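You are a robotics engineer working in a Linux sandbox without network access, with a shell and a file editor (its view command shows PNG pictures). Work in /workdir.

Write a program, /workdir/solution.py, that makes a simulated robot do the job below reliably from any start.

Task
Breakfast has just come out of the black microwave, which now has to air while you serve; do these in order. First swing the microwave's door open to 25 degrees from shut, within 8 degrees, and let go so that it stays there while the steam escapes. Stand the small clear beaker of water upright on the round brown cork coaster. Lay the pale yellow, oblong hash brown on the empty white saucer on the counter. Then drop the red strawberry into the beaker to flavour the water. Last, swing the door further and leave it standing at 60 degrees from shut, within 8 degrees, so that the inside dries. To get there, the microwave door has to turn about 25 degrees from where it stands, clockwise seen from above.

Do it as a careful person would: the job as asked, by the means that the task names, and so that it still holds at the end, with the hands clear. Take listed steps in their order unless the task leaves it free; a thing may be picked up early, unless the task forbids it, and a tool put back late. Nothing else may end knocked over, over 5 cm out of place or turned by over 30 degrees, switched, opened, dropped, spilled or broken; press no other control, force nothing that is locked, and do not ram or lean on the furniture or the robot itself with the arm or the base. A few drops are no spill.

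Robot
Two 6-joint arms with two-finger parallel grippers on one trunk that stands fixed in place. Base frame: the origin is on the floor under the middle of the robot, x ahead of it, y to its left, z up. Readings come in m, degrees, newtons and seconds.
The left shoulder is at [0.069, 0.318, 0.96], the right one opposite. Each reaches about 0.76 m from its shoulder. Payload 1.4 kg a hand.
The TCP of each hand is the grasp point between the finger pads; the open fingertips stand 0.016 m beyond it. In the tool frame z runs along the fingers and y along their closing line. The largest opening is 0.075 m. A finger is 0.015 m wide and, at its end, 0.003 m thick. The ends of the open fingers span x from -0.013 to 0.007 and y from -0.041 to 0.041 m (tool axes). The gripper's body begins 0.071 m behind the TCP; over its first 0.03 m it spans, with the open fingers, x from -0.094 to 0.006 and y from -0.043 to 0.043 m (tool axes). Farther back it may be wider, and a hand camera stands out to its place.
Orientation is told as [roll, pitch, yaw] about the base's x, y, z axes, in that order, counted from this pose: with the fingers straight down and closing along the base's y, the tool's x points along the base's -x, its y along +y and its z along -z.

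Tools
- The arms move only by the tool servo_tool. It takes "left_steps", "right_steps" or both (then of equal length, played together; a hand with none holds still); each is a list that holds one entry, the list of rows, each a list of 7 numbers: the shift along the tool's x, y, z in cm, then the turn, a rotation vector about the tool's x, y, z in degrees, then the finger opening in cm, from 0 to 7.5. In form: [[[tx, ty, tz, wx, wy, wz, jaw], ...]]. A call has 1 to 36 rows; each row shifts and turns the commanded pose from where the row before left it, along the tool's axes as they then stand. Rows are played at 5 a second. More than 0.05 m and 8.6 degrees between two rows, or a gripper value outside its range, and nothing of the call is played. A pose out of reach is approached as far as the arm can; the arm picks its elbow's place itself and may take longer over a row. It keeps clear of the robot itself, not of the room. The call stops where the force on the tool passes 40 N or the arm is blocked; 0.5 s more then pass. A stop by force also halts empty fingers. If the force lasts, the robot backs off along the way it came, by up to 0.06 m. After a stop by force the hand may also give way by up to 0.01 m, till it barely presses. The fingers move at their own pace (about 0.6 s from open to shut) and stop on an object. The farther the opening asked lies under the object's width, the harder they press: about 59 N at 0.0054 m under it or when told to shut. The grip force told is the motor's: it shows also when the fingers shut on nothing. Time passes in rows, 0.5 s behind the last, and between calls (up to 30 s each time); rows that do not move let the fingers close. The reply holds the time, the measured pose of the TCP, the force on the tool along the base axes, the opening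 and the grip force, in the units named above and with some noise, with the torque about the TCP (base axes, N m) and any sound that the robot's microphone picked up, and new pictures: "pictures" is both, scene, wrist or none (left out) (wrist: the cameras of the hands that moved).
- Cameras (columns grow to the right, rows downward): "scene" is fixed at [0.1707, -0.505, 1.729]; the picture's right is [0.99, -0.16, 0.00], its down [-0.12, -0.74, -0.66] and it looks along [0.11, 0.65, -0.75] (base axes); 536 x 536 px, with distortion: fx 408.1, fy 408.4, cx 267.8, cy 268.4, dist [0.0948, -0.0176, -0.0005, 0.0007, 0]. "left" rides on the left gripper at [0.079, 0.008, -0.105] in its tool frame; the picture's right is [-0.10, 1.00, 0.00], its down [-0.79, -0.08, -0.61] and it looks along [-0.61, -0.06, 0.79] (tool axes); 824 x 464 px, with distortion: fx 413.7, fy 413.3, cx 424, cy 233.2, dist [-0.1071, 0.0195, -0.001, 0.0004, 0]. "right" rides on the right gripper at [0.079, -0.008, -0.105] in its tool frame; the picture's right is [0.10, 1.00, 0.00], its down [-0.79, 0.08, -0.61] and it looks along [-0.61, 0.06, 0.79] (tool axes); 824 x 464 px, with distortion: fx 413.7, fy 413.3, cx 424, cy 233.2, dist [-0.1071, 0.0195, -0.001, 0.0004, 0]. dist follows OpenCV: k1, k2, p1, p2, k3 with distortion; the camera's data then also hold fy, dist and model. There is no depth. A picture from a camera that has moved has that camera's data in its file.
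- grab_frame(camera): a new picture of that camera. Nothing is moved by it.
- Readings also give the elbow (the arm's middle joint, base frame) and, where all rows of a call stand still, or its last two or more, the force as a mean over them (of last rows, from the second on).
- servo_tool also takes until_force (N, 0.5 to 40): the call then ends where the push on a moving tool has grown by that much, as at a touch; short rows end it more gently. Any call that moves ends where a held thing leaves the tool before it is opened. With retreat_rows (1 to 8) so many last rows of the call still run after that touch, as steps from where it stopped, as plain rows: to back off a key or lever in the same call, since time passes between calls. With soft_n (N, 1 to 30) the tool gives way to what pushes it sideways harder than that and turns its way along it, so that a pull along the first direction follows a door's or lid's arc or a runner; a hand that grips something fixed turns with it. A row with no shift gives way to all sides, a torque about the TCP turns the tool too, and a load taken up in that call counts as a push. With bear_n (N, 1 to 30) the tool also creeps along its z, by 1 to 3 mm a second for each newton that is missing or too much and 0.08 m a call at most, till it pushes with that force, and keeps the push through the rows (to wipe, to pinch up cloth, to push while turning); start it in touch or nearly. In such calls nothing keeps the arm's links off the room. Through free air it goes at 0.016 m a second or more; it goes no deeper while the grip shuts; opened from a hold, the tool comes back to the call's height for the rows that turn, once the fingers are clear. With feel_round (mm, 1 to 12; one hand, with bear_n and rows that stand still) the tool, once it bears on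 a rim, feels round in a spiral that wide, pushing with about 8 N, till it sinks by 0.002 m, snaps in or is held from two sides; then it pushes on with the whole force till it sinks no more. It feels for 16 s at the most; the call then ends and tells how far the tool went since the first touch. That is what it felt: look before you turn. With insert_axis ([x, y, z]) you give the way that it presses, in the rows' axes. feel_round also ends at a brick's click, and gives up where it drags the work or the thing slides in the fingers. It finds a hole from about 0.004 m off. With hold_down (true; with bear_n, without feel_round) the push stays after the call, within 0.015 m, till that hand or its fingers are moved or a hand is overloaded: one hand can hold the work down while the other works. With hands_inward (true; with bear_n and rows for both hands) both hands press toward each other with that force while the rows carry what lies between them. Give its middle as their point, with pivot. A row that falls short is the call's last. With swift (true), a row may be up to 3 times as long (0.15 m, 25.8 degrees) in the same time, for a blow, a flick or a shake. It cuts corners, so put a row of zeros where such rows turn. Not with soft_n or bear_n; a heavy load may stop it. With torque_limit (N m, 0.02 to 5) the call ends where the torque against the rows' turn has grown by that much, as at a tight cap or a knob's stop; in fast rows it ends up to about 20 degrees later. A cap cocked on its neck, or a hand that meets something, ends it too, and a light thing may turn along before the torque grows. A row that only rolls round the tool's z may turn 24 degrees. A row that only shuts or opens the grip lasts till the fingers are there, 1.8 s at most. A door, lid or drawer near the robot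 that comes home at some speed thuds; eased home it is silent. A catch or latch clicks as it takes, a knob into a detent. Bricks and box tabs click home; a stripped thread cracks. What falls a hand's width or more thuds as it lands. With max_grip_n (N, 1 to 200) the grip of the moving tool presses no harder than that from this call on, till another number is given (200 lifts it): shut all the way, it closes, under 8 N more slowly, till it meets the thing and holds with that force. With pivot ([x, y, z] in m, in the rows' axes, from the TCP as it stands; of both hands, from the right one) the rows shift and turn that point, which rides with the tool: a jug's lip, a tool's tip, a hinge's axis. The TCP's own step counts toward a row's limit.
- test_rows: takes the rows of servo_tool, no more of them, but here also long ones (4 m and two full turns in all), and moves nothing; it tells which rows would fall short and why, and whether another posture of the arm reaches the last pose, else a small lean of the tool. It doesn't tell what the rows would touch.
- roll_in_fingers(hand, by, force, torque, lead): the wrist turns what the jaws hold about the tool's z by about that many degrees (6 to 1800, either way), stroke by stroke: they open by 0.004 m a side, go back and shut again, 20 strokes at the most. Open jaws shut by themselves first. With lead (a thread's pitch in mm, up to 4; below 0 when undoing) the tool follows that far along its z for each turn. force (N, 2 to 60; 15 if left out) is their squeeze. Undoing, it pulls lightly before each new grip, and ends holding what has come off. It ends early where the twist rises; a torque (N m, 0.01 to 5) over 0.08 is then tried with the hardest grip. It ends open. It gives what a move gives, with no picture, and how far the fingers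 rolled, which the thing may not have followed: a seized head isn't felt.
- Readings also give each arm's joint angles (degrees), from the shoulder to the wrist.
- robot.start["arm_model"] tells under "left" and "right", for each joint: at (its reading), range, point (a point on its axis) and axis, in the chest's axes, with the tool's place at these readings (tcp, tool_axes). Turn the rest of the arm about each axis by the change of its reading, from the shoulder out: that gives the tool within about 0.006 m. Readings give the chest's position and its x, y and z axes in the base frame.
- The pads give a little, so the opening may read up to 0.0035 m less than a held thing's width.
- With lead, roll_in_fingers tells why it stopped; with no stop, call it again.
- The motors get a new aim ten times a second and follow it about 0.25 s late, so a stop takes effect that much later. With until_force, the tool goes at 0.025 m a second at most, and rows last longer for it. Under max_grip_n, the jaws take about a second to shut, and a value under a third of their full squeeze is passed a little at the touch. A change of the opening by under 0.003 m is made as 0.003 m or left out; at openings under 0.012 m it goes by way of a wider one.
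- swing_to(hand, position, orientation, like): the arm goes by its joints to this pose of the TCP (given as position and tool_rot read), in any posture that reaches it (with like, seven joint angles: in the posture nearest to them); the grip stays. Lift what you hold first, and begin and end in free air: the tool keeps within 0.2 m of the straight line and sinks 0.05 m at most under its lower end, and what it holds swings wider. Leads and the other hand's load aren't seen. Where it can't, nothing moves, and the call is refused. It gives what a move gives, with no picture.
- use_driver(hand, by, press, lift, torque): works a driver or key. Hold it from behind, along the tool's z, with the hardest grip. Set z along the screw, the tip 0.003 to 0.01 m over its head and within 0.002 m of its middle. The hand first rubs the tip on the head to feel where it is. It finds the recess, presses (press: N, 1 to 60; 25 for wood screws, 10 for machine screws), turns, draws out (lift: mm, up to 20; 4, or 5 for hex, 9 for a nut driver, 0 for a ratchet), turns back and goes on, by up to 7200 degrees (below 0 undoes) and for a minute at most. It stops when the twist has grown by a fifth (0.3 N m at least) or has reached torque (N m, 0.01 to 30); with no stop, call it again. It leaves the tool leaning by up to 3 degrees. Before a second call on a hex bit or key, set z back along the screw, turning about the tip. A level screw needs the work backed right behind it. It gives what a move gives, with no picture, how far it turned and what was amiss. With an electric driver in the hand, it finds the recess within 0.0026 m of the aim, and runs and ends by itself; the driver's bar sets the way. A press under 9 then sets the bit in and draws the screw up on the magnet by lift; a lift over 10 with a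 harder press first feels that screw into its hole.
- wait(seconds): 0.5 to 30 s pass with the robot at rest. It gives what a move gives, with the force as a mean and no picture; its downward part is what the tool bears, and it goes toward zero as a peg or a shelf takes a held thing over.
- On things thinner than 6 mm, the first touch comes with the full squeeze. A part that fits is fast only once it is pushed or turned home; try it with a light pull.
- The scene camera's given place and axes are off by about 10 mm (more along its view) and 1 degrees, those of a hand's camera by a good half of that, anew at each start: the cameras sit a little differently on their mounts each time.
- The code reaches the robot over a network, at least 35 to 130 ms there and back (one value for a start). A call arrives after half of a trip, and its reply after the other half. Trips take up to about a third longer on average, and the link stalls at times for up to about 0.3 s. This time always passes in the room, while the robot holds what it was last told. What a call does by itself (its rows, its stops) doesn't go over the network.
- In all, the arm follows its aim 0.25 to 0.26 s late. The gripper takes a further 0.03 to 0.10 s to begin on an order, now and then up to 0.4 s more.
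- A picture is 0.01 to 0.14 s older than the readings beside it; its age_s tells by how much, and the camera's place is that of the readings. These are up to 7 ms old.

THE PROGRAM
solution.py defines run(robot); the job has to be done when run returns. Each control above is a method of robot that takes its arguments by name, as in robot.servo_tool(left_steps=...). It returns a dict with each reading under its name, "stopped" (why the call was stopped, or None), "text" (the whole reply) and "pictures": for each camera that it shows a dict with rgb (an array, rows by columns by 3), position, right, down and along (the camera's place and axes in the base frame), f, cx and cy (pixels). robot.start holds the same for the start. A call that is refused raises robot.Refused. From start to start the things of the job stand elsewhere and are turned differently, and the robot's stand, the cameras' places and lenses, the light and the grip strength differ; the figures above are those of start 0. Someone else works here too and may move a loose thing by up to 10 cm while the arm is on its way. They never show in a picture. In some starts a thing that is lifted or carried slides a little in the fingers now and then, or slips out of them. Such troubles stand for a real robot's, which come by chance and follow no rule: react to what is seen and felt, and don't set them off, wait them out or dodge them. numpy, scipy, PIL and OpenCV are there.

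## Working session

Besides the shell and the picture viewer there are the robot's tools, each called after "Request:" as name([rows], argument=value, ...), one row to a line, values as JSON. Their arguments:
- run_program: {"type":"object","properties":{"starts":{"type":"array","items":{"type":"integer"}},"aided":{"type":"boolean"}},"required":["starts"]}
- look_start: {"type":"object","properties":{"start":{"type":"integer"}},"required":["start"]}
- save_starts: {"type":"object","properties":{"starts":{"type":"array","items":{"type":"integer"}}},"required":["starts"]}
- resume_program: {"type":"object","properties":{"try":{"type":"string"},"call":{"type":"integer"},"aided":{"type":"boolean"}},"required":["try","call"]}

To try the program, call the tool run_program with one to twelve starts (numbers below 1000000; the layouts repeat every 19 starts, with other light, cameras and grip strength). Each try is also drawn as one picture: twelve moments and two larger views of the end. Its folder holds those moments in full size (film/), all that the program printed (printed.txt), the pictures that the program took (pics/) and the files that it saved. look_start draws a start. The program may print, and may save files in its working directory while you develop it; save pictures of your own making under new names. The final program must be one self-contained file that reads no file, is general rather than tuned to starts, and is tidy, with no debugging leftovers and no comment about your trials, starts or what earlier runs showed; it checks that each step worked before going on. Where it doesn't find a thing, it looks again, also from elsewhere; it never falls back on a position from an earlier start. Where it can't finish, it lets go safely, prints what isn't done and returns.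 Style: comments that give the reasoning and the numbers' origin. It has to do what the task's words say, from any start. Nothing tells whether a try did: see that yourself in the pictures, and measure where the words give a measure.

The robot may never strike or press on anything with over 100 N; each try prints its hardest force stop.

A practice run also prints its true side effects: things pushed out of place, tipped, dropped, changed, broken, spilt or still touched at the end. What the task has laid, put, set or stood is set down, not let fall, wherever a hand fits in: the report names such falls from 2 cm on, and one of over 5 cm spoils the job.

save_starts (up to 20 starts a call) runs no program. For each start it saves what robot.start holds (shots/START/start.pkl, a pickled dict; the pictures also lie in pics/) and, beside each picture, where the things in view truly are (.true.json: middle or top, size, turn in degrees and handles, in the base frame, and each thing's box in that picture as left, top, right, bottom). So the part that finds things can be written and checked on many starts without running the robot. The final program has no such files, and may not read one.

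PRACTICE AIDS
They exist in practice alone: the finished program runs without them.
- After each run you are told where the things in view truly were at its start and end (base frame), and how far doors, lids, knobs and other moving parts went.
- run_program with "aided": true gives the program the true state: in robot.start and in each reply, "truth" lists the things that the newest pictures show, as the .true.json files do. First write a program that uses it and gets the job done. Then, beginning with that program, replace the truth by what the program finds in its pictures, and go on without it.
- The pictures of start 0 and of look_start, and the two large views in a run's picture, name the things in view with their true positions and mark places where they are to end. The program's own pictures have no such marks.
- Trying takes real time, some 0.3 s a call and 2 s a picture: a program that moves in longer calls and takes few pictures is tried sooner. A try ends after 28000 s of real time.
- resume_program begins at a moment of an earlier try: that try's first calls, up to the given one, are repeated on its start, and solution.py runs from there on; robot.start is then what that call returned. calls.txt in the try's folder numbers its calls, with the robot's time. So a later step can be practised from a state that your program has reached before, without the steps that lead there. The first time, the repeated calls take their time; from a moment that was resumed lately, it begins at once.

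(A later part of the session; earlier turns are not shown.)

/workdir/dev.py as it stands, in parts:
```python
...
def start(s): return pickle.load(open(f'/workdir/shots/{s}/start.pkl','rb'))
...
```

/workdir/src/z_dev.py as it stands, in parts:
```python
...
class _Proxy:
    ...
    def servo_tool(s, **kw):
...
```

```bash
cd /workdir && cat > solution.py <<'EOF'
import numpy as np
def run(robot):
    def go(jaw, n, dz=0, **k):
        return robot.servo_tool(right_steps=[[[0,0,dz,0,0,0,jaw]]*n], **k)
    t = robot.start['time']
    for F in (1, 1, 1, 1, 1, 1, 1.5, 1.5, 1.5, 1.5, 2, 2, 2, 2):
        out = []
        for n in (10, 10):
            r = go(0, n, max_grip_n=F); out.append('%.1fs %.1f %.1fN' % (r['time'] - t, r['right_finger_gap'] * 1000, r['right_grip_force'])); t = r['time']
        r = go(4.4, 3); t = r['time']
        print(F, *out, '->', r['right_finger_gap'])
    go(5.5, 2); go(5.5, 6, -0.8)
EOF
```

```text
(no output)
```

Request:
resume_program(try="010_start14", call=104)

```text
start 14: the program ran to its end; ended at 305 s after 44 calls; force stops 0; side effects: none; picture: runs/012_start14/film.png
truly, at the start (base frame, m): microwave door middle [0.493, 0.626, 1.006], turned to 0.0 degrees (shut 0.0, open 100.0); water beaker middle [0.38, -0.186, 0.89], turned 94.0 degrees; cork coaster middle [0.367, 0.107, 0.853], turned -169.0 degrees; hash brown middle [0.481, 0.18, 0.858], turned -90.0 degrees; side saucer middle [0.374, 0.292, 0.863], turned -2.0 degrees; strawberry middle [0.447, 0.011, 0.865], turned 123.0 degrees; microwave start button middle [0.477, 0.355, 0.901], slid to -0.0 (shut 0.0, open 0.002); microwave stop button middle [0.477, 0.399, 0.901], slid to -0.0 (shut 0.0, open 0.002); microwave time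 dial middle [0.468, 0.377, 1.012], turned to 0.0 degrees (shut 0.0, open 330.0); funnel middle [0.599, -0.273, 0.97], turned -90.0 degrees; saucer middle [0.616, 0.22, 0.863], turned -80.0 degrees; stone coaster middle [0.554, 0.067, 0.888], turned -90.0 degrees; stone coaster middle [0.554, 0.067, 0.877], turned -90.0 degrees; stone coaster middle [0.555, 0.065, 0.899], turned -90.0 degrees; stone coaster middle [0.554, 0.065, 0.91], turned -90.0 degrees; stone coaster middle [0.555, 0.064, 0.866], turned -90.0 degrees
truly, at the end (base frame, m): microwave door middle [0.411, 0.638, 1.006], turned to 24.8 degrees (shut 0.0, open 100.0); water beaker middle [0.369, 0.109, 0.896], turned 93.0 degrees; cork coaster middle [0.367, 0.107, 0.853], turned -169.0 degrees; hash brown middle [0.372, 0.294, 0.873], turned 151.0 degrees; side saucer middle [0.374, 0.292, 0.863], turned -2.0 degrees; strawberry middle [0.448, 0.008, 0.865], turned 125.0 degrees; stone coaster middle [0.554, 0.065, 0.91], turned -90.0 degrees; stone coaster middle [0.555, 0.065, 0.899], turned -90.0 degrees; stone coaster middle [0.554, 0.067, 0.888], turned -90.0 degrees; stone coaster middle [0.554, 0.067, 0.877], turned -90.0 degrees; stone coaster middle [0.555, 0.064, 0.866], turned -90.0 degrees; stone coaster middle [0.557, 0.064, 0.855], turned -90.0 degrees; serving board middle [0.676, -0.056, 0.961], turned -90.0 degrees; microwave time dial middle [0.468, 0.377, 1.012], turned to 0.0 degrees (shut 0.0, open 330.0); serving board middle [0.676, -0.024, 0.987], turned -90.0 degrees; serving board middle [0.676, -0.088, 0.968], turned -90.0 degrees
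truly, parts that move: microwave door turns from 0 (shut) to 100 (open) degrees: 0 at the start, 0 to 24.8 on the way, 24.8 at the end; microwave start button slides from 0 (shut) to 2 (open) mm: -0 at the start, -0 to -0 on the way, -0 at the end; microwave stop button slides from 0 (shut) to 2 (open) mm: -0 at the start, -0 to -0 on the way, -0 at the end; microwave time dial turns from 0 (shut) to 330 (open) degrees: 0 at the start, 0 to 0 on the way, 0 at the end
1 3.2s 32.7 1.1N 2.6s 32.7 1.3N -> 0.0436
1 3.4s 32.0 2.0N 2.7s 32.0 1.9N -> 0.0439
1 3.4s 32.3 2.0N 2.7s 32.3 1.7N -> 0.0442
1 3.5s 32.3 1.5N 2.6s 32.3 1.2N -> 0.0442
1 3.4s 32.3 1.4N 2.7s 32.3 1.2N -> 0.0446
1 3.4s 32.7 1.7N 2.7s 32.3 1.4N -> 0.0436
1.5 3.4s 31.7 2.8N 2.7s 31.7 1.8N -> 0.0436
1.5 3.3s 32.0 1.7N 2.7s 32.0 1.6N -> 0.0439
1.5 3.4s 32.0 2.6N 2.7s 32.0 1.7N -> 0.0442
1.5 3.5s 31.4 2.9N 2.7s 31.4 2.5N -> 0.0436
2 3.4s 31.7 2.1N 2.7s 31.7 2.0N -> 0.0436
2 3.4s 31.7 1.7N 2.7s 31.7 1.5N -> 0.0439
2 3.5s 32.0 2.0N 2.6s 32.0 1.5N -> 0.0439
2 3.4s 32.0 1.4N 2.7s 32.0 1.7N -> 0.0442
```

```bash
cd /workdir && cat > solution.py <<'EOF'
import numpy as np
def run(robot):
    def go(jaw, n, dz=0, **k):
        return robot.servo_tool(right_steps=[[[0,0,dz,0,0,0,jaw]]*n], **k)
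    rng = np.random.default_rng(0)
    f = open('grip.txt', 'w')
    for F in (1, 1.5, 2, 3):
        out = []
        for i in range(60):
            o = rng.uniform(3.8, 4.8)
            r = go(o, 3); t = r['time']; g0 = r['right_finger_gap']
            r = go(0, 10, max_grip_n=F); out.append((g0 * 1000, r['time'] - t, r['right_finger_gap'] * 1000, r['right_grip_force']))
            print(F, *out[-1], file=f)
        a = np.array(out)
        print(F, 'gap', np.sort(a[:, 2])[[0, 1, 2, 5, 30, -1]].round(1), 'force', np.sort(a[:, 3])[[0, 30, -6, -3, -2, -1]], 'time', np.sort(a[:, 1])[[0, 30, -2, -1]].round(1))
    go(5.5, 2); go(5.5, 6, -0.8)
EOF
```

```text
(no output)
```

Request:
resume_program(try="010_start14", call=104)

```text
start 14: the program ran to its end; ended at 1697 s after 482 calls; force stops 0; side effects: strawberry broken; picture: runs/013_start14/film.png
truly, at the start (base frame, m): microwave door middle [0.493, 0.626, 1.006], turned to 0.0 degrees (shut 0.0, open 100.0); water beaker middle [0.38, -0.186, 0.89], turned 94.0 degrees; cork coaster middle [0.367, 0.107, 0.853], turned -169.0 degrees; hash brown middle [0.481, 0.18, 0.858], turned -90.0 degrees; side saucer middle [0.374, 0.292, 0.863], turned -2.0 degrees; strawberry middle [0.447, 0.011, 0.865], turned 123.0 degrees; microwave start button middle [0.477, 0.355, 0.901], slid to -0.0 (shut 0.0, open 0.002); microwave stop button middle [0.477, 0.399, 0.901], slid to -0.0 (shut 0.0, open 0.002); microwave time dial middle [0.468, 0.377, 1.012], turned to 0.0 degrees (shut 0.0, open 330.0); funnel middle [0.599, -0.273, 0.97], turned -90.0 degrees; saucer middle [0.616, 0.22, 0.863], turned -80.0 degrees; stone coaster middle [0.554, 0.067, 0.888], turned -90.0 degrees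; stone coaster middle [0.554, 0.067, 0.877], turned -90.0 degrees; stone coaster middle [0.555, 0.065, 0.899], turned -90.0 degrees; stone coaster middle [0.554, 0.065, 0.91], turned -90.0 degrees; stone coaster middle [0.555, 0.064, 0.866], turned -90.0 degrees
truly, at the end (base frame, m): microwave door middle [0.411, 0.638, 1.006], turned to 24.8 degrees (shut 0.0, open 100.0); water beaker middle [0.369, 0.109, 0.896], turned 93.0 degrees; cork coaster middle [0.367, 0.107, 0.853], turned -169.0 degrees; hash brown middle [0.372, 0.294, 0.873], turned 151.0 degrees; side saucer middle [0.374, 0.292, 0.863], turned -2.0 degrees; strawberry middle [0.461, -0.013, 0.864], turned 179.0 degrees; stone coaster middle [0.554, 0.065, 0.91], turned -90.0 degrees; stone coaster middle [0.555, 0.065, 0.899], turned -90.0 degrees; stone coaster middle [0.554, 0.067, 0.888], turned -90.0 degrees; stone coaster middle [0.554, 0.067, 0.877], turned -90.0 degrees; stone coaster middle [0.555, 0.064, 0.866], turned -90.0 degrees; stone coaster middle [0.557, 0.064, 0.855], turned -90.0 degrees; serving board middle [0.676, -0.056, 0.961], turned -90.0 degrees; microwave time dial middle [0.468, 0.377, 1.012], turned to 0.0 degrees (shut 0.0, open 330.0); serving board middle [0.676, -0.024, 0.987], turned -90.0 degrees; serving board middle [0.676, -0.088, 0.968], turned -90.0 degrees
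truly, parts that move: microwave door turns from 0 (shut) to 100 (open) degrees: 0 at the start, 0 to 24.8 on the way, 24.8 at the end; microwave start button slides from 0 (shut) to 2 (open) mm: -0 at the start, -0 to -0 on the way, -0 at the end; microwave stop button slides from 0 (shut) to 2 (open) mm: -0 at the start, -0 to -0 on the way, -0 at the end; microwave time dial turns from 0 (shut) to 330 (open) degrees: 0 at the start, 0 to 0 on the way, 0 at the end
1 gap [ 0.   0.   0.   0.7 27.4 32.7] force [ 0.1  2.9  5.4  9.5 23.2 44.5] time [2.8 3.6 5.1 5.1]
1.5 gap [0.  0.  0.  0.  0.  0.7] force [ 0.  15.  44.5 44.7 44.7 45.2] time [4.7 5.  5.5 5.5]
2 gap [0. 0. 0. 0. 0. 1.] force [ 0.  19.9 44.1 44.8 44.8 44.8] time [4.6 5.  5.5 5.5]
3 gap [0.  0.  0.  0.  0.  0.7] force [ 0.  17.  44.5 44.9 45.  45.3] time [4.6 5.1 5.4 5.7]
```

```bash
cd /workdir && awk '{printf "%s %.1f %.1fs %.1f %s | ", $1,$2,$3,$4,$5; if (NR%5==0) print ""}' runs/013_start14/grip.txt | head -14
```

```text
1 44.6 3.4s 32.7 1.3 | 1 40.6 3.2s 32.0 1.0 | 1 38.0 2.8s 32.3 1.3 | 1 38.3 2.8s 32.3 1.0 | 1 46.2 3.7s 31.7 2.9 | 
1 47.5 3.7s 32.7 0.9 | 1 43.6 3.4s 31.4 3.8 | 1 45.2 3.5s 32.3 1.2 | 1 43.6 3.4s 31.7 2.1 | 1 47.5 3.6s 32.7 1.0 | 
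1 45.5 3.6s 31.4 3.4 | 1 38.0 3.0s 32.3 1.8 | 1 46.2 3.6s 31.0 4.3 | 1 38.0 2.9s 32.3 1.3 | 1 45.2 3.6s 31.0 5.2 | 
1 39.9 3.2s 31.4 2.6 | 1 46.2 3.6s 31.7 2.4 | 1 43.6 3.4s 32.0 1.8 | 1 40.9 3.2s 32.0 1.6 | 1 42.2 3.3s 32.3 1.2 | 
1 38.3 3.0s 32.3 1.2 | 1 39.3 3.0s 31.0 4.0 | 1 44.9 3.3s 27.7 4.3 | 1 44.6 3.7s 29.0 1.3 | 1 43.9 3.7s 29.0 1.4 | 
1 41.9 3.6s 27.7 4.3 | 1 47.5 3.8s 26.4 5.4 | 1 47.2 3.9s 26.7 3.7 | 1 44.6 3.9s 27.1 2.9 | 1 43.9 3.9s 26.7 4.3 | 
1 44.6 3.6s 27.1 2.9 | 1 41.9 3.6s 27.4 2.1 | 1 39.3 3.5s 27.4 1.7 | 1 45.5 3.7s 27.7 1.9 | 1 43.6 3.6s 26.4 4.7 | 
1 41.3 3.4s 27.1 3.4 | 1 42.9 3.7s 28.1 0.9 | 1 46.9 3.9s 26.7 4.9 | 1 47.5 4.0s 27.1 3.5 | 1 41.9 3.6s 27.1 2.3 | 
1 43.9 3.6s 26.7 3.9 | 1 41.6 3.7s 27.1 2.7 | 1 43.9 3.8s 26.7 4.8 | 1 41.6 3.6s 27.1 3.3 | 1 41.9 3.6s 27.1 1.9 | 
1 47.2 4.0s 26.7 3.3 | 1 40.6 3.6s 26.1 4.5 | 1 44.2 3.9s 26.7 3.2 | 1 38.6 3.5s 27.1 2.1 | 1 45.9 3.8s 25.7 5.4 | 
1 45.5 3.6s 25.1 5.1 | 1 39.9 3.5s 25.7 3.0 | 1 46.5 4.1s 25.7 2.5 | 1 38.9 3.8s 24.4 5.5 | 1 41.3 5.1s 0.0 0.5 | 
1 39.6 4.9s 0.0 44.5 | 1 42.2 5.0s 0.0 9.5 | 1 45.2 5.1s 0.7 0.1 | 1 40.6 5.1s 0.0 23.2 | 1 38.9 4.7s 0.0 0.8 | 
1.5 42.2 4.9s 0.7 0.1 | 1.5 39.6 4.7s 0.0 45.2 | 1.5 38.6 4.8s 0.0 0.0 | 1.5 43.9 5.3s 0.0 11.8 | 1.5 40.9 4.8s 0.0 15.9 | 
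1.5 44.6 5.0s 0.0 0.8 | 1.5 39.6 4.7s 0.0 44.7 | 1.5 46.9 5.3s 0.0 13.1 | 1.5 41.6 5.1s 0.0 0.4 | 1.5 38.9 4.7s 0.0 0.0 | 
```

```bash
cd /workdir && cat > solution.py <<'EOF'
import numpy as np
def run(robot):
    def go(jaw, n, dz=0, **k):
        return robot.servo_tool(right_steps=[[[0,0,dz,0,0,0,jaw]]*n], **k)
    rng = np.random.default_rng(0)
    f = open('grip.txt', 'w')
    for F, jaw in ((200, 3.3), (2, 3.3), (200, 3.2), (2, 3.2), (200, 3.1), (2, 3.1), (2, 3.0), (2, 2.9)):
        print('F', F, 'jaw', jaw, file=f)
        for i in range(12):
            o = rng.uniform(3.7, 4.8)
            r = go(o, 3, max_grip_n=200); t = r['time']; g0 = r['right_finger_gap']
            r = go(jaw, 4, max_grip_n=F)
            print('%.1f %.1fs %.1f %.1f |' % (g0 * 1000, r['time'] - t, r['right_finger_gap'] * 1000, r['right_grip_force']), end=' ', file=f)
        print(file=f)
    go(5.5, 2); go(5.5, 6, -0.8)
EOF
```

```text
(no output)
```

Request:
resume_program(try="010_start14", call=104)

```text
start 14: the program ran to its end; ended at 519 s after 194 calls; force stops 0; side effects: strawberry broken; picture: runs/014_start14/film.png
truly, at the start (base frame, m): microwave door middle [0.493, 0.626, 1.006], turned to 0.0 degrees (shut 0.0, open 100.0); water beaker middle [0.38, -0.186, 0.89], turned 94.0 degrees; cork coaster middle [0.367, 0.107, 0.853], turned -169.0 degrees; hash brown middle [0.481, 0.18, 0.858], turned -90.0 degrees; side saucer middle [0.374, 0.292, 0.863], turned -2.0 degrees; strawberry middle [0.447, 0.011, 0.865], turned 123.0 degrees; microwave start button middle [0.477, 0.355, 0.901], slid to -0.0 (shut 0.0, open 0.002); microwave stop button middle [0.477, 0.399, 0.901], slid to -0.0 (shut 0.0, open 0.002); microwave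 time dial middle [0.468, 0.377, 1.012], turned to 0.0 degrees (shut 0.0, open 330.0); funnel middle [0.599, -0.273, 0.97], turned -90.0 degrees; saucer middle [0.616, 0.22, 0.863], turned -80.0 degrees; stone coaster middle [0.554, 0.067, 0.888], turned -90.0 degrees; stone coaster middle [0.554, 0.067, 0.877], turned -90.0 degrees; stone coaster middle [0.555, 0.065, 0.899], turned -90.0 degrees; stone coaster middle [0.554, 0.065, 0.91], turned -90.0 degrees; stone coaster middle [0.555, 0.064, 0.866], turned -90.0 degrees
truly, at the end (base frame, m): microwave door middle [0.411, 0.638, 1.006], turned to 24.8 degrees (shut 0.0, open 100.0); water beaker middle [0.369, 0.109, 0.896], turned 93.0 degrees; cork coaster middle [0.367, 0.107, 0.853], turned -169.0 degrees; hash brown middle [0.372, 0.294, 0.873], turned 151.0 degrees; side saucer middle [0.374, 0.292, 0.863], turned -2.0 degrees; strawberry middle [0.45, -0.001, 0.864], turned 132.0 degrees; stone coaster middle [0.554, 0.065, 0.91], turned -90.0 degrees; stone coaster middle [0.555, 0.065, 0.899], turned -90.0 degrees; stone coaster middle [0.554, 0.067, 0.888], turned -90.0 degrees; stone coaster middle [0.554, 0.067, 0.877], turned -90.0 degrees; stone coaster middle [0.555, 0.064, 0.866], turned -90.0 degrees; stone coaster middle [0.557, 0.064, 0.855], turned -90.0 degrees; serving board middle [0.676, -0.056, 0.961], turned -90.0 degrees; microwave time dial middle [0.468, 0.377, 1.012], turned to 0.0 degrees (shut 0.0, open 330.0); serving board middle [0.676, -0.024, 0.987], turned -90.0 degrees; serving board middle [0.676, -0.088, 0.968], turned -90.0 degrees
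truly, parts that move: microwave door turns from 0 (shut) to 100 (open) degrees: 0 at the start, 0 to 24.8 on the way, 24.8 at the end; microwave start button slides from 0 (shut) to 2 (open) mm: -0 at the start, -0 to -0 on the way, -0 at the end; microwave stop button slides from 0 (shut) to 2 (open) mm: -0 at the start, -0 to -0 on the way, -0 at the end; microwave time dial turns from 0 (shut) to 330 (open) degrees: 0 at the start, 0 to 0 on the way, 0 at the end
```

```bash
cd /workdir && cat runs/014_start14/grip.txt
```

```text
F 200 jaw 3.3
44.6 1.6s 32.7 1.1 | 39.6 1.4s 32.7 0.8 | 38.0 1.5s 33.0 0.3 | 37.0 1.5s 33.0 1.1 | 45.9 1.7s 33.0 0.3 | 46.9 1.7s 33.0 0.4 | 43.9 1.6s 33.0 0.3 | 44.9 1.4s 33.0 0.0 | 42.9 1.4s 33.0 0.5 | 46.9 1.7s 33.0 0.1 | 45.9 1.7s 33.0 0.5 | 37.0 1.5s 33.0 0.3 | 
F 2 jaw 3.3
45.9 2.0s 31.4 2.9 | 37.3 1.6s 31.7 2.6 | 44.6 2.0s 32.0 1.8 | 38.9 1.4s 33.0 0.4 | 45.9 2.1s 31.4 3.3 | 43.2 2.1s 31.7 2.0 | 40.6 1.9s 32.0 1.7 | 41.9 1.7s 33.0 0.4 | 37.0 1.4s 31.4 2.9 | 38.3 1.6s 32.3 1.2 | 44.6 2.1s 32.0 1.5 | 43.6 1.9s 32.0 1.3 | 
F 200 jaw 3.2
43.9 1.4s 32.0 1.2 | 40.9 1.6s 32.3 1.3 | 48.2 1.6s 31.7 0.0 | 47.5 1.7s 32.3 0.1 | 44.2 1.7s 32.3 0.0 | 44.2 1.7s 32.3 0.0 | 44.2 1.7s 32.0 0.0 | 40.9 1.6s 32.0 0.0 | 38.9 1.6s 31.7 0.0 | 44.6 1.7s 32.3 0.1 | 42.6 1.9s 32.3 0.0 | 40.3 1.6s 32.3 0.1 | 
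F 2 jaw 3.2
42.2 2.0s 30.4 0.1 | 46.2 2.2s 31.4 0.1 | 47.2 2.2s 32.0 0.0 | 40.9 1.8s 31.7 0.0 | 43.6 2.3s 31.7 0.0 | 40.6 1.9s 30.7 0.1 | 43.6 2.0s 31.4 0.0 | 40.3 1.8s 30.4 0.1 | 41.3 1.7s 32.3 0.1 | 47.2 2.0s 32.0 0.0 | 38.9 1.6s 33.0 0.1 | 43.6 2.0s 31.7 0.0 | 
F 200 jaw 3.1
37.6 1.7s 30.4 0.1 | 46.2 1.5s 31.4 0.0 | 45.2 1.6s 31.4 0.1 | 39.3 1.5s 31.4 0.1 | 46.2 1.6s 31.4 0.2 | 37.3 1.6s 31.4 0.1 | 41.3 1.6s 31.4 0.6 | 38.3 1.6s 31.4 0.4 | 42.2 1.7s 31.0 0.0 | 45.9 1.7s 30.7 0.1 | 39.6 1.6s 30.7 0.2 | 37.6 1.4s 31.4 0.0 | 
F 2 jaw 3.1
41.6 2.1s 31.7 0.1 | 39.6 1.9s 30.4 0.0 | 38.3 1.9s 31.0 0.0 | 42.9 1.9s 31.0 0.0 | 39.9 1.7s 31.0 0.1 | 43.9 2.8s 31.7 1.4 | 38.9 2.1s 29.7 0.0 | 47.5 2.2s 29.7 0.0 | 40.6 1.9s 31.4 0.0 | 38.3 1.8s 29.4 0.2 | 44.2 2.0s 29.4 0.0 | 47.2 3.2s 32.0 0.1 | 
F 2 jaw 3.0
41.9 2.1s 28.7 0.0 | 47.5 2.3s 29.7 0.1 | 42.6 1.8s 30.4 0.2 | 41.3 1.9s 29.4 0.2 | 43.2 2.8s 30.4 2.9 | 47.9 2.5s 29.0 0.0 | 47.9 2.4s 29.4 0.1 | 42.2 1.8s 30.0 0.1 | 44.9 2.0s 30.0 0.1 | 41.9 2.1s 29.0 0.1 | 42.9 2.0s 30.0 0.1 | 45.9 2.7s 30.7 0.1 | 
F 2 jaw 2.9
41.6 2.0s 29.7 0.0 | 45.5 2.3s 27.4 0.0 | 44.2 2.0s 29.0 0.1 | 46.9 2.4s 29.0 0.1 | 38.0 1.8s 29.0 0.2 | 44.9 2.2s 29.7 0.1 | 46.9 2.4s 28.7 0.1 | 47.5 2.3s 29.4 0.1 | 37.3 1.6s 28.1 0.1 | 45.9 2.4s 28.1 0.1 | 47.9 2.5s 29.4 0.1 | 47.5 2.5s 29.4 0.1 | 
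```

```bash
cd /workdir && grep -B2 -A1 'JAW 0 ' runs/010_start17/log.txt | tail -9 | cut -c1-170; cat > solution.py <<'EOF'
import numpy as np
def run(robot):
    def go(jaws, dz=0, **k):
        return robot.servo_tool(left_steps=[[[0,0,dz,0,0,0,j / 10] for j in jaws]], **k)
    show = lambda r: '%.1f/%.1f' % (r['left_finger_gap'] * 1000, r['left_grip_force'])
    f = open('grip.txt', 'w')
    for i in range(24):
        r = go([44, 44], max_grip_n=200); t = r['time']
        out = [show(go([40, 36.5, 36.5]))]
        aim = 33.0
        r = go([aim, aim]); out.append('%.1f:' % aim + show(r))
        while r['left_grip_force'] < 2.2 and aim > 28:
            aim -= 0.8
            r = go([aim + 4, aim, aim]); out.append('%.1f:' % aim + show(r))
        out.append('| ' + show(go([aim] * 3)))
        r = go([0] * 4, max_grip_n=(1, 2)[i % 2]); out.append('hold ' + show(r)); r = go([0] * 4); out.append(show(r))
        print(*out, '%.1fs' % (r['time'] - t), file=f)
    go([55, 55]); go([55] * 6, -0.8)
EOF
```

```text
 #117 t202.6 l n1 jaw5.5 [0.462  0.0459 0.8735] err [ 0.  -1.2 -0.8] 0.0 F [7.8, -4.6, 1.2] gap 0.0559 0.0   
 #118 t203.8 l n2 jaw4.4 [0.4619 0.0459 0.8733] err [-0.1 -1.2 -1. ] 0.1 F [1.2, -1.4, -0.6] gap 0.0441 0.1   
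JAW 0 left true [0.4611 0.039  0.8724] h-26 t14 lean10 z-level 0.0235
 #119 t207.2 l n10 jaw0.0 [0.4618 0.0457 0.8733] err [-0.2 -1.4 -1. ] 0.0 F [1.5, -1.3, 0.0] gap 0.0315 3.2 {'max_grip_n': 3.0}  
--
 #137 t246.4 l n1 jaw4.2 [0.2903 0.5428 0.9864] err [-0.4  0.6  0.8] 0.3 F [-0.9, -1.6, 0.0] gap 0.0407 0.0   
 #138 t248.3 l n6 jaw4.2 [0.3064 0.5568 0.9775] err [-1.3 -2.6 -1.8] 0.3 F [-4.0, -1.3, -1.2] gap 0.0407 0.0 {'until_force': 22.0}  
JAW 0 left true [0.2948 0.5584 0.9876] h45 t75 lean0 z-level 0.1382
 #139 t250.8 l n2 jaw0.0 [0.3075 0.5578 0.9803] err [-0.2 -1.6  1. ] 0.5 F [-1.7, -1.5, 0.5] gap 0.0118 34.7 {'max_grip_n': 40}  
```

Request:
resume_program(try="010_start17", call=118)

```text
start 17: the program ran to its end; ended at 530 s after 255 calls; force stops 0; side effects: strawberry broken; picture: runs/015_start17/film.png
truly, at the start (base frame, m): microwave door middle [0.493, 0.676, 1.006], turned to 0.0 degrees (shut 0.0, open 100.0); water beaker middle [0.468, -0.108, 0.89], turned -140.0 degrees; cork coaster middle [0.373, 0.129, 0.853], turned -93.0 degrees; hash brown middle [0.492, 0.23, 0.858], turned -90.0 degrees; side saucer middle [0.368, 0.268, 0.863], turned -178.0 degrees; strawberry middle [0.472, 0.037, 0.865], turned 149.0 degrees; funnel middle [0.61, -0.223, 0.97], turned -90.0 degrees; serving board middle [0.687, -0.134, 0.97], turned -90.0 degrees; toothpick canister middle [0.385, 0.915, 0.925], turned -90.0 degrees; board rack middle [0.687, -0.054, 0.915], turned -90.0 degrees; microwave stop button middle [0.477, 0.449, 0.901], slid to -0.0 (shut 0.0, open 0.002); serving board middle [0.687, -0.07, 0.985], turned -90.0 degrees; serving board middle [0.687, -0.038, 0.968], turned -90.0 degrees; microwave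 time dial middle [0.468, 0.427, 1.012], turned to 0.0 degrees (shut 0.0, open 330.0); microwave start button middle [0.477, 0.404, 0.901], slid to -0.0 (shut 0.0, open 0.002); serving board middle [0.687, -0.006, 0.961], turned -90.0 degrees
truly, at the end (base frame, m): microwave door middle [0.412, 0.688, 1.006], turned to 24.7 degrees (shut 0.0, open 100.0); water beaker middle [0.37, 0.13, 0.896], turned -139.0 degrees; cork coaster middle [0.373, 0.129, 0.853], turned -93.0 degrees; hash brown middle [0.369, 0.266, 0.872], turned -88.0 degrees; side saucer middle [0.368, 0.268, 0.863], turned -178.0 degrees; strawberry middle [0.473, 0.035, 0.864], turned 149.0 degrees; stone coaster middle [0.566, 0.115, 0.91], turned -90.0 degrees; stone coaster middle [0.567, 0.115, 0.899], turned -90.0 degrees; stone coaster middle [0.566, 0.117, 0.888], turned -90.0 degrees; stone coaster middle [0.566, 0.117, 0.877], turned -90.0 degrees; stone coaster middle [0.567, 0.114, 0.866], turned -90.0 degrees; stone coaster middle [0.569, 0.114, 0.855], turned -90.0 degrees; serving board middle [0.687, -0.006, 0.961], turned -90.0 degrees; serving board middle [0.687, -0.038, 0.968], turned -90.0 degrees; board rack middle [0.687, -0.054, 0.915], turned -90.0 degrees; serving board middle [0.687, -0.07, 0.985], turned -90.0 degrees
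truly, parts that move: microwave door turns from 0 (shut) to 100 (open) degrees: 0 at the start, 0 to 24.7 on the way, 24.7 at the end; microwave stop button slides from 0 (shut) to 2 (open) mm: -0 at the start, -0 to -0 on the way, -0 at the end; microwave time dial turns from 0 (shut) to 330 (open) degrees: 0 at the start, 0 to 0 on the way, 0 at the end; microwave start button slides from 0 (shut) to 2 (open) mm: -0 at the start, -0 to -0 on the way, -0 at the end
```

```bash
cd /workdir && cat runs/015_start17/grip.txt
```

```text
36.1/0.0 33.0:33.1/1.3 32.2:32.7/2.5 | 32.7/1.4 hold 32.7/1.7 32.7/1.2 7.8s
36.5/0.1 33.0:32.7/1.6 32.2:32.3/2.1 31.4:31.9/3.6 | 31.9/3.7 hold 31.9/3.2 31.9/3.4 8.7s
36.1/0.0 33.0:33.1/0.5 32.2:32.7/1.8 31.4:31.9/2.4 | 31.9/2.6 hold 31.9/2.6 31.9/3.0 9.7s
36.9/0.2 33.0:33.1/1.4 32.2:32.7/2.6 | 32.7/2.2 hold 32.7/2.2 32.7/2.2 7.4s
36.5/0.0 33.0:31.5/4.1 | 31.5/4.4 hold 31.5/4.5 31.5/4.8 6.3s
36.5/0.0 33.0:31.5/4.6 | 31.5/4.5 hold 31.5/4.5 31.5/4.6 6.4s
36.5/0.0 33.0:31.5/4.2 | 31.5/4.3 hold 31.5/4.9 31.5/4.5 6.3s
36.5/0.1 33.0:31.5/4.1 | 31.5/3.9 hold 31.5/4.3 31.5/4.6 6.4s
36.5/0.1 33.0:33.1/0.9 32.2:32.3/2.7 | 32.3/2.8 hold 32.3/2.2 32.3/2.4 7.4s
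36.5/0.0 33.0:32.7/0.0 32.2:32.7/0.1 31.4:31.5/0.1 30.6:30.8/0.1 29.8:29.6/0.1 29.0:28.9/1.8 28.2:28.5/2.3 | 28.5/2.6 hold 28.5/2.9 28.5/2.1 14.0s
36.5/0.2 33.0:33.4/0.1 32.2:32.3/0.0 31.4:31.2/0.0 30.6:30.4/0.1 29.8:29.3/1.3 29.0:29.6/0.4 28.2:28.1/3.2 | 28.1/3.1 hold 28.1/2.9 28.1/2.5 13.9s
36.5/0.1 33.0:33.4/0.0 32.2:32.3/0.0 31.4:31.2/0.1 30.6:31.2/0.2 29.8:29.6/0.8 29.0:28.9/1.3 28.2:28.5/2.4 | 28.5/2.9 hold 28.5/2.9 28.5/1.8 13.8s
36.5/0.1 33.0:33.4/0.0 32.2:31.9/0.1 31.4:31.2/0.0 30.6:31.2/0.0 29.8:30.0/0.1 29.0:29.3/1.2 28.2:28.5/2.0 27.4:27.4/0.0 | 27.4/0.0 hold 24.7/1.0 24.7/1.3 15.8s
36.9/0.1 33.0:32.7/0.0 32.2:31.9/0.0 31.4:31.2/0.1 30.6:30.8/0.1 29.8:29.6/0.0 29.0:29.6/0.0 28.2:28.5/0.1 27.4:27.4/0.0 | 27.4/0.1 hold 23.9/3.3 23.9/2.7 15.7s
36.1/0.1 33.0:33.1/0.0 32.2:31.9/0.1 31.4:30.8/0.1 30.6:30.8/0.1 29.8:29.6/0.1 29.0:28.9/0.1 28.2:28.5/0.0 27.4:27.4/0.1 | 27.4/0.0 hold 23.9/3.0 23.9/3.2 15.8s
36.1/0.1 33.0:33.1/0.1 32.2:32.3/0.0 31.4:31.2/0.0 30.6:30.0/0.0 29.8:30.0/0.1 29.0:29.3/0.0 28.2:28.1/0.1 27.4:27.4/0.0 | 27.4/0.1 hold 23.9/3.3 23.9/3.7 15.2s
36.9/0.1 33.0:33.1/0.1 32.2:31.9/0.2 31.4:31.9/0.0 30.6:30.8/0.1 29.8:29.6/0.1 29.0:28.9/0.0 28.2:27.7/0.0 27.4:27.7/0.1 | 27.7/0.0 hold 24.3/2.1 24.3/3.0 15.3s
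36.1/0.1 33.0:33.1/0.1 32.2:32.3/0.2 31.4:31.2/0.1 30.6:30.0/0.1 29.8:30.0/0.0 29.0:28.9/0.0 28.2:28.5/0.1 27.4:27.4/0.0 | 27.4/0.0 hold 22.8/5.8 23.2/6.0 16.0s
36.1/0.1 33.0:33.1/0.2 32.2:31.9/0.0 31.4:31.2/0.1 30.6:30.8/0.0 29.8:30.0/0.0 29.0:28.9/0.1 28.2:27.7/0.1 27.4:27.7/0.0 | 27.7/0.0 hold 24.3/1.7 24.3/2.1 15.5s
36.1/0.0 33.0:33.1/0.0 32.2:31.9/0.0 31.4:31.9/0.1 30.6:30.8/0.0 29.8:30.0/0.1 29.0:29.6/0.1 28.2:28.1/0.0 27.4:27.0/0.1 | 27.0/0.1 hold 24.3/1.7 24.3/1.8 15.5s
36.1/0.0 33.0:33.1/0.0 32.2:31.9/0.1 31.4:31.2/0.0 30.6:30.8/0.0 29.8:29.6/0.1 29.0:28.9/0.1 28.2:27.7/0.1 27.4:27.7/0.1 | 27.7/0.1 hold 24.3/2.2 24.3/1.8 15.1s
36.1/0.0 33.0:33.1/0.0 32.2:31.9/0.1 31.4:31.9/0.1 30.6:30.8/0.2 29.8:29.6/0.1 29.0:28.9/0.0 28.2:27.7/0.0 27.4:27.7/0.0 | 27.7/0.1 hold 24.3/2.2 24.3/2.0 15.5s
36.1/0.0 33.0:33.1/0.0 32.2:31.9/0.0 31.4:31.9/0.0 30.6:30.8/0.0 29.8:29.6/0.1 29.0:28.5/0.1 28.2:28.5/0.1 27.4:27.4/0.1 | 27.4/0.2 hold 24.7/1.0 24.7/1.6 15.4s
36.9/0.1 33.0:33.1/0.1 32.2:31.9/0.1 31.4:31.2/0.1 30.6:31.2/0.0 29.8:30.0/0.0 29.0:28.5/0.0 28.2:28.5/0.2 27.4:27.7/0.0 | 27.7/0.0 hold 23.9/2.4 23.9/2.3 15.6s
```

```bash
cd /workdir; cat > solution.py <<'EOF'
import numpy as np
def run(robot):
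    def go(jaws, dz=0, **k):
        return robot.servo_tool(left_steps=[[[0,0,dz,0,0,0,j / 10] for j in jaws]], **k)
    go([55, 55], max_grip_n=200); go([55] * 6, -0.8)
    r = robot.test_rows(left_steps=[[[0,0,0,0,0,0,5]]]); print(list(r.keys()), r['text'][:300])
    r = robot.grab_frame(camera='left'); print(list(r.keys()), r['text'][:200])
    f = open('grip.txt', 'w')
    for mode in ('plain', 'only'):
        print(mode, file=f)
        for i in range(70):
            go([44, 44])
            t = go([44])['time']; g0 = None
            r = go([38], dz=0.12 * (-1) ** i if mode == 'plain' else 0)
            r2 = robot.wait(seconds=0.5)
            print('%.1f %.1f %.1f |' % (r['time'] - t, r['left_finger_gap'] * 1000, r2['left_finger_gap'] * 1000), end=' ', file=f)
        print(file=f)
EOF
```

```text
(no output)
```

Request:
resume_program(try="010_start17", call=118)

```text
start 17: the program ran to its end; ended at 777 s after 564 calls; force stops 0; side effects: none; picture: runs/016_start17/film.png
truly, at the start (base frame, m): microwave door middle [0.493, 0.676, 1.006], turned to 0.0 degrees (shut 0.0, open 100.0); water beaker middle [0.468, -0.108, 0.89], turned -140.0 degrees; cork coaster middle [0.373, 0.129, 0.853], turned -93.0 degrees; hash brown middle [0.492, 0.23, 0.858], turned -90.0 degrees; side saucer middle [0.368, 0.268, 0.863], turned -178.0 degrees; strawberry middle [0.472, 0.037, 0.865], turned 149.0 degrees; funnel middle [0.61, -0.223, 0.97], turned -90.0 degrees; serving board middle [0.687, -0.134, 0.97], turned -90.0 degrees; toothpick canister middle [0.385, 0.915, 0.925], turned -90.0 degrees; board rack middle [0.687, -0.054, 0.915], turned -90.0 degrees; microwave stop button middle [0.477, 0.449, 0.901], slid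 to -0.0 (shut 0.0, open 0.002); serving board middle [0.687, -0.07, 0.985], turned -90.0 degrees; serving board middle [0.687, -0.038, 0.968], turned -90.0 degrees; microwave time dial middle [0.468, 0.427, 1.012], turned to 0.0 degrees (shut 0.0, open 330.0); microwave start button middle [0.477, 0.404, 0.901], slid to -0.0 (shut 0.0, open 0.002); serving board middle [0.687, -0.006, 0.961], turned -90.0 degrees
truly, at the end (base frame, m): microwave door middle [0.412, 0.688, 1.006], turned to 24.7 degrees (shut 0.0, open 100.0); water beaker middle [0.37, 0.13, 0.896], turned -139.0 degrees; cork coaster middle [0.373, 0.129, 0.853], turned -93.0 degrees; hash brown middle [0.369, 0.266, 0.872], turned -88.0 degrees; side saucer middle [0.368, 0.268, 0.863], turned -178.0 degrees; strawberry middle [0.472, 0.037, 0.865], turned 149.0 degrees; stone coaster middle [0.566, 0.115, 0.91], turned -90.0 degrees; stone coaster middle [0.567, 0.115, 0.899], turned -90.0 degrees; stone coaster middle [0.566, 0.117, 0.888], turned -90.0 degrees; stone coaster middle [0.566, 0.117, 0.877], turned -90.0 degrees; stone coaster middle [0.567, 0.114, 0.866], turned -90.0 degrees; stone coaster middle [0.569, 0.114, 0.855], turned -90.0 degrees; serving board middle [0.687, -0.006, 0.961], turned -90.0 degrees; serving board middle [0.687, 0.026, 0.987], turned -90.0 degrees; serving board middle [0.687, -0.038, 0.968], turned -90.0 degrees; board rack middle [0.687, -0.054, 0.915], turned -90.0 degrees
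truly, parts that move: microwave door turns from 0 (shut) to 100 (open) degrees: 0 at the start, 0 to 24.7 on the way, 24.7 at the end; microwave stop button slides from 0 (shut) to 2 (open) mm: -0 at the start, -0 to -0 on the way, -0 at the end; microwave time dial turns from 0 (shut) to 330 (open) degrees: 0 at the start, 0 to 0 on the way, 0 at the end; microwave start button slides from 0 (shut) to 2 (open) mm: -0 at the start, -0 to -0 on the way, -0 at the end
['stopped', 'text', 'every row is in reach', 'pictures'] every row is in reach
['stopped', 'text', 'taken', 'pictures'] taken
```

```bash
cd /workdir && cat runs/016_start17/grip.txt
```

```text
plain
1.3 38.0 38.0 | 1.3 38.0 38.0 | 1.3 38.0 38.0 | 1.3 38.0 38.0 | 0.8 38.0 38.0 | 1.3 38.0 38.0 | 1.3 38.0 38.0 | 1.3 38.0 38.0 | 1.3 38.0 38.0 | 1.4 38.0 38.0 | 1.3 38.0 38.0 | 1.3 38.0 38.0 | 0.8 38.0 38.0 | 1.3 38.0 38.0 | 0.8 38.0 38.0 | 1.3 38.0 38.0 | 1.3 38.0 38.0 | 0.8 38.0 38.0 | 1.3 38.0 38.0 | 1.3 38.0 38.0 | 0.9 38.0 38.0 | 1.3 38.0 38.0 | 1.4 38.0 38.0 | 1.3 38.0 38.0 | 1.3 38.0 38.0 | 1.3 38.0 38.0 | 1.3 38.0 38.0 | 1.1 38.0 38.0 | 0.8 38.0 38.0 | 1.3 38.0 38.0 | 1.3 38.0 38.0 | 1.3 38.0 38.0 | 1.0 38.0 38.0 | 1.3 38.0 38.0 | 0.8 38.0 38.0 | 1.3 38.0 38.0 | 0.8 38.0 38.0 | 1.4 38.0 38.0 | 0.8 38.0 38.0 | 1.3 38.0 38.0 | 1.4 38.0 38.0 | 1.3 38.0 38.0 | 0.8 38.0 38.0 | 1.3 38.0 38.0 | 0.8 38.0 38.0 | 1.3 38.0 38.0 | 0.8 38.0 38.0 | 1.3 38.0 38.0 | 1.3 38.0 38.0 | 1.3 38.0 38.0 | 0.8 38.0 38.0 | 0.8 38.0 38.0 | 1.4 38.0 38.0 | 1.3 38.0 38.0 | 0.8 38.0 38.0 | 1.3 38.0 38.0 | 1.3 38.0 38.0 | 0.8 38.0 38.0 | 0.8 38.0 38.0 | 0.8 38.0 38.0 | 0.8 38.0 38.0 | 1.2 38.0 38.0 | 0.8 38.0 38.0 | 1.3 38.0 38.0 | 0.8 38.0 38.0 | 1.3 38.0 38.0 | 0.8 38.0 38.0 | 1.3 38.0 38.0 | 1.2 38.0 38.0 | 0.8 38.0 38.0 | 
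only
1.0 38.0 38.0 | 1.1 38.0 38.0 | 0.8 38.0 38.0 | 1.0 38.0 38.0 | 1.0 38.0 38.0 | 1.0 38.0 38.0 | 1.0 38.0 38.0 | 0.8 38.0 38.0 | 1.0 38.0 38.0 | 1.0 38.0 38.0 | 1.0 38.0 38.0 | 1.2 38.0 38.0 | 1.0 38.0 38.0 | 0.8 38.0 38.0 | 1.0 38.0 38.0 | 1.0 38.0 38.0 | 0.8 38.0 38.0 | 1.0 38.0 38.0 | 1.0 38.0 38.0 | 1.0 38.0 38.0 | 0.9 38.0 38.0 | 0.8 38.0 38.0 | 1.0 38.0 38.0 | 1.0 38.0 38.0 | 1.0 38.0 38.0 | 1.0 38.0 38.0 | 1.0 38.0 38.0 | 1.0 38.0 38.0 | 1.0 38.0 38.0 | 1.0 38.0 38.0 | 1.0 38.0 38.0 | 1.0 38.0 38.0 | 1.0 38.0 38.0 | 1.0 38.0 38.0 | 0.8 38.0 38.0 | 1.0 38.0 38.0 | 1.0 38.0 38.0 | 1.0 38.0 38.0 | 0.9 38.0 38.0 | 0.8 38.0 38.0 | 1.0 38.0 38.0 | 1.0 38.0 38.0 | 1.0 38.0 38.0 | 1.1 38.0 38.0 | 1.4 38.0 38.0 | 0.8 38.0 38.0 | 1.0 38.0 38.0 | 1.0 38.0 38.0 | 1.0 38.0 38.0 | 1.0 38.0 38.0 | 1.0 38.0 38.0 | 1.0 38.0 38.0 | 1.0 38.0 38.0 | 0.9 38.0 38.0 | 1.0 38.0 38.0 | 1.0 38.0 38.0 | 1.2 38.0 38.0 | 1.0 38.0 38.0 | 0.8 38.0 38.0 | 1.0 38.0 38.0 | 1.0 38.0 38.0 | 0.8 38.0 38.0 | 1.0 38.0 38.0 | 1.0 38.0 38.0 | 1.0 38.0 38.0 | 1.0 38.0 38.0 | 1.0 38.0 38.0 | 0.8 38.0 38.0 | 1.0 38.0 38.0 | 1.0 38.0 38.0 | 
```

```bash
cd /workdir && cat > solution.py <<'EOF'
import numpy as np
def run(robot):
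    def go(jaws, dz=0, **k):
        r = robot.servo_tool(left_steps=[[[0,0,dz,0,0,0,j / 10] for j in jaws]], **k)
        return r['left_finger_gap'] * 1000, r['left_grip_force'], r['time']
    f = open('grip.txt', 'w')
    w = 33.2
    go([39, 39], max_grip_n=200)
    for i in range(160):
        t = go([w + 5])[2]
        g, F, t2 = go([w - 1.6])
        print('%.1f %.1f %.1f|' % (t2 - t, g, F), end=' ' if i % 10 < 9 else '\n', file=f)
        if F < 0.6:
            print('EVENT', i, file=f); w -= 3.4
            if w < 24: break
    go([55, 55]); go([55] * 6, -0.8)
EOF
```

```text
(no output)
```

Request:
resume_program(try="010_start17", call=118)

```text
start 17: the program ran to its end; ended at 356 s after 153 calls; force stops 0; side effects: strawberry broken; picture: runs/017_start17/film.png
truly, at the start (base frame, m): microwave door middle [0.493, 0.676, 1.006], turned to 0.0 degrees (shut 0.0, open 100.0); water beaker middle [0.468, -0.108, 0.89], turned -140.0 degrees; cork coaster middle [0.373, 0.129, 0.853], turned -93.0 degrees; hash brown middle [0.492, 0.23, 0.858], turned -90.0 degrees; side saucer middle [0.368, 0.268, 0.863], turned -178.0 degrees; strawberry middle [0.472, 0.037, 0.865], turned 149.0 degrees; funnel middle [0.61, -0.223, 0.97], turned -90.0 degrees; serving board middle [0.687, -0.134, 0.97], turned -90.0 degrees; toothpick canister middle [0.385, 0.915, 0.925], turned -90.0 degrees; board rack middle [0.687, -0.054, 0.915], turned -90.0 degrees; microwave stop button middle [0.477, 0.449, 0.901], slid to -0.0 (shut 0.0, open 0.002); serving board middle [0.687, -0.07, 0.985], turned -90.0 degrees; serving board middle [0.687, -0.038, 0.968], turned -90.0 degrees; microwave time dial middle [0.468, 0.427, 1.012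], turned to 0.0 degrees (shut 0.0, open 330.0); microwave start button middle [0.477, 0.404, 0.901], slid to -0.0 (shut 0.0, open 0.002); serving board middle [0.687, -0.006, 0.961], turned -90.0 degrees
truly, at the end (base frame, m): microwave door middle [0.412, 0.688, 1.006], turned to 24.7 degrees (shut 0.0, open 100.0); water beaker middle [0.37, 0.13, 0.896], turned -139.0 degrees; cork coaster middle [0.373, 0.129, 0.853], turned -93.0 degrees; hash brown middle [0.369, 0.266, 0.872], turned -88.0 degrees; side saucer middle [0.368, 0.268, 0.863], turned -178.0 degrees; strawberry middle [0.476, 0.035, 0.864], turned 151.0 degrees; stone coaster middle [0.566, 0.115, 0.91], turned -90.0 degrees; stone coaster middle [0.567, 0.115, 0.899], turned -90.0 degrees; stone coaster middle [0.566, 0.117, 0.888], turned -90.0 degrees; stone coaster middle [0.566, 0.117, 0.877], turned -90.0 degrees; stone coaster middle [0.567, 0.114, 0.866], turned -90.0 degrees; stone coaster middle [0.569, 0.114, 0.855], turned -90.0 degrees; serving board middle [0.687, -0.006, 0.961], turned -90.0 degrees; serving board middle [0.687, 0.026, 0.987], turned -90.0 degrees; serving board middle [0.687, -0.038, 0.968], turned -90.0 degrees; board rack middle [0.687, -0.054, 0.915], turned -90.0 degrees
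truly, parts that move: microwave door turns from 0 (shut) to 100 (open) degrees: 0 at the start, 0 to 24.7 on the way, 24.7 at the end; microwave stop button slides from 0 (shut) to 2 (open) mm: -0 at the start, -0 to -0 on the way, -0 at the end; microwave time dial turns from 0 (shut) to 330 (open) degrees: 0 at the start, 0 to 0 on the way, 0 at the end; microwave start button slides from 0 (shut) to 2 (open) mm: -0 at the start, -0 to -0 on the way, -0 at the end
```

```bash
cd /workdir && cat runs/017_start17/grip.txt
```

```text
1.0 31.2 5.9| 1.0 31.5 3.5| 1.6 30.8 6.9| 1.4 31.2 5.7| 1.2 30.8 6.8| 1.0 30.8 7.3| 1.0 31.2 4.9| 1.0 31.9 3.1| 1.0 31.2 5.4| 1.0 31.9 3.6|
1.1 31.2 5.5| 0.9 31.9 2.9| 1.0 31.2 5.4| 1.0 31.5 3.0| 1.0 31.2 5.5| 1.0 31.9 3.4| 1.0 31.2 6.4| 1.1 31.5 3.4| 1.0 30.8 6.9| 0.9 31.2 5.2|
1.0 31.9 3.4| 1.1 30.8 6.6| 0.9 31.2 5.5| 0.8 31.9 3.7| 1.0 30.8 6.9| 1.0 31.2 5.8| 1.0 31.2 5.2| 0.8 31.9 3.1| 1.0 31.2 4.8| 1.0 31.9 3.8|
1.1 30.8 6.2| 1.1 30.8 6.7| 1.0 31.2 5.0| 1.1 31.5 3.7| 1.0 31.5 4.4| 1.0 31.9 2.9| 1.0 31.2 5.0| 1.0 31.9 2.8| 1.1 30.8 6.6| 1.0 31.2 5.0|
0.9 31.9 3.6| 1.2 30.8 6.3| 1.0 31.2 6.0| 0.8 31.9 3.2| 1.0 30.8 7.4| 0.9 31.2 6.5| 0.8 30.8 6.5| 0.9 31.2 5.9| 1.2 31.5 3.2| 1.0 31.2 5.6|
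1.1 31.5 4.3| 1.0 30.8 7.1| 1.0 30.8 6.9| 1.0 31.2 6.0| 1.3 31.2 6.7| 1.1 31.2 5.5| 1.0 31.9 3.3| 1.0 30.8 7.6| 1.0 30.8 6.3| 1.0 31.2 5.9|
1.0 31.9 3.6| 1.4 31.2 5.5| 1.0 31.9 3.7| 1.0 31.2 5.1| 1.0 31.9 3.7| 1.0 31.2 5.5| 0.8 31.9 3.2| 1.0 31.2 5.1| 1.0 31.9 3.4| 1.0 31.2 6.6|
1.1 31.2 6.6| 1.0 31.2 6.4| 1.0 31.9 0.1| EVENT 72
1.0 28.1 0.5| EVENT 73
1.5 25.1 0.1| EVENT 74
```

```bash
cd /workdir; cat > solution.py <<'EOF'
import numpy as np
def run(robot):
    def go(jaws, dz=0, **k):
        r = robot.servo_tool(left_steps=[[[0,0,dz,0,0,0,j / 10] for j in jaws]], **k)
        return r['left_finger_gap'] * 1000, r['left_grip_force']
    f = open('grip.txt', 'w')
    rng = np.random.default_rng(1)
    w = 33.0; events = 0
    for i in range(80):
        go([w + 9, w + 9])
        o = w + 2 + rng.uniform(-.5, .5)
        g, F = go([o] * 3, max_grip_n=2); out = ['%.1f/%.1f' % (g, F)]
        while F < 1.5 and g > w - 7:
            o = min(o - .2, g - .6)
            go([o + 6], max_grip_n=200)
            g, F = go([o]); out.append('%.1f:%.1f/%.1f' % (o, g, F))
        out.append('hold %.1f/%.1f' % go([0, 0], max_grip_n=1.2))
        print(*out, file=f, flush=True)
        if g < w - 3:
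            print('EVENT', i, file=f); w = g + .6; events += 1
            if events == 2: break
    go([55, 55]); go([55] * 6, -0.8)
EOF
```

```text
(no output)
```

Request:
resume_program(try="010_start17", call=118)

```text
start 17: the program ran to its end; ended at 966 s after 744 calls; force stops 0; side effects: none; picture: runs/018_start17/film.png
truly, at the start (base frame, m): microwave door middle [0.493, 0.676, 1.006], turned to 0.0 degrees (shut 0.0, open 100.0); water beaker middle [0.468, -0.108, 0.89], turned -140.0 degrees; cork coaster middle [0.373, 0.129, 0.853], turned -93.0 degrees; hash brown middle [0.492, 0.23, 0.858], turned -90.0 degrees; side saucer middle [0.368, 0.268, 0.863], turned -178.0 degrees; strawberry middle [0.472, 0.037, 0.865], turned 149.0 degrees; funnel middle [0.61, -0.223, 0.97], turned -90.0 degrees; serving board middle [0.687, -0.134, 0.97], turned -90.0 degrees; toothpick canister middle [0.385, 0.915, 0.925], turned -90.0 degrees; board rack middle [0.687, -0.054, 0.915], turned -90.0 degrees; microwave stop button middle [0.477, 0.449, 0.901], slid to -0.0 (shut 0.0, open 0.002); serving board middle [0.687, -0.07, 0.985], turned -90.0 degrees; serving board middle [0.687, -0.038, 0.968], turned -90.0 degrees; microwave time dial middle [0.468, 0.427, 1.012], turned to 0.0 degrees (shut 0.0, open 330.0); microwave start button middle [0.477, 0.404, 0.901], slid to -0.0 (shut 0.0, open 0.002); serving board middle [0.687, -0.006, 0.961], turned -90.0 degrees
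truly, at the end (base frame, m): microwave door middle [0.412, 0.688, 1.006], turned to 24.7 degrees (shut 0.0, open 100.0); water beaker middle [0.37, 0.13, 0.896], turned -139.0 degrees; cork coaster middle [0.373, 0.129, 0.853], turned -93.0 degrees; hash brown middle [0.369, 0.266, 0.872], turned -88.0 degrees; side saucer middle [0.368, 0.268, 0.863], turned -178.0 degrees; strawberry middle [0.473, 0.033, 0.865], turned 151.0 degrees; stone coaster middle [0.566, 0.115, 0.91], turned -90.0 degrees; stone coaster middle [0.567, 0.115, 0.899], turned -90.0 degrees; stone coaster middle [0.566, 0.117, 0.888], turned -90.0 degrees; stone coaster middle [0.566, 0.117, 0.877], turned -90.0 degrees; stone coaster middle [0.567, 0.114, 0.866], turned -90.0 degrees; stone coaster middle [0.569, 0.114, 0.855], turned -90.0 degrees; serving board middle [0.687, -0.006, 0.961], turned -90.0 degrees; serving board middle [0.687, 0.026, 0.987], turned -90.0 degrees; serving board middle [0.687, -0.038, 0.968], turned -90.0 degrees; board rack middle [0.687, -0.054, 0.915], turned -90.0 degrees
truly, parts that move: microwave door turns from 0 (shut) to 100 (open) degrees: 0 at the start, 0 to 24.7 on the way, 24.7 at the end; microwave stop button slides from 0 (shut) to 2 (open) mm: -0 at the start, -0 to -0 on the way, -0 at the end; microwave time dial turns from 0 (shut) to 330 (open) degrees: 0 at the start, 0 to 0 on the way, 0 at the end; microwave start button slides from 0 (shut) to 2 (open) mm: -0 at the start, -0 to -0 on the way, -0 at the end
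```

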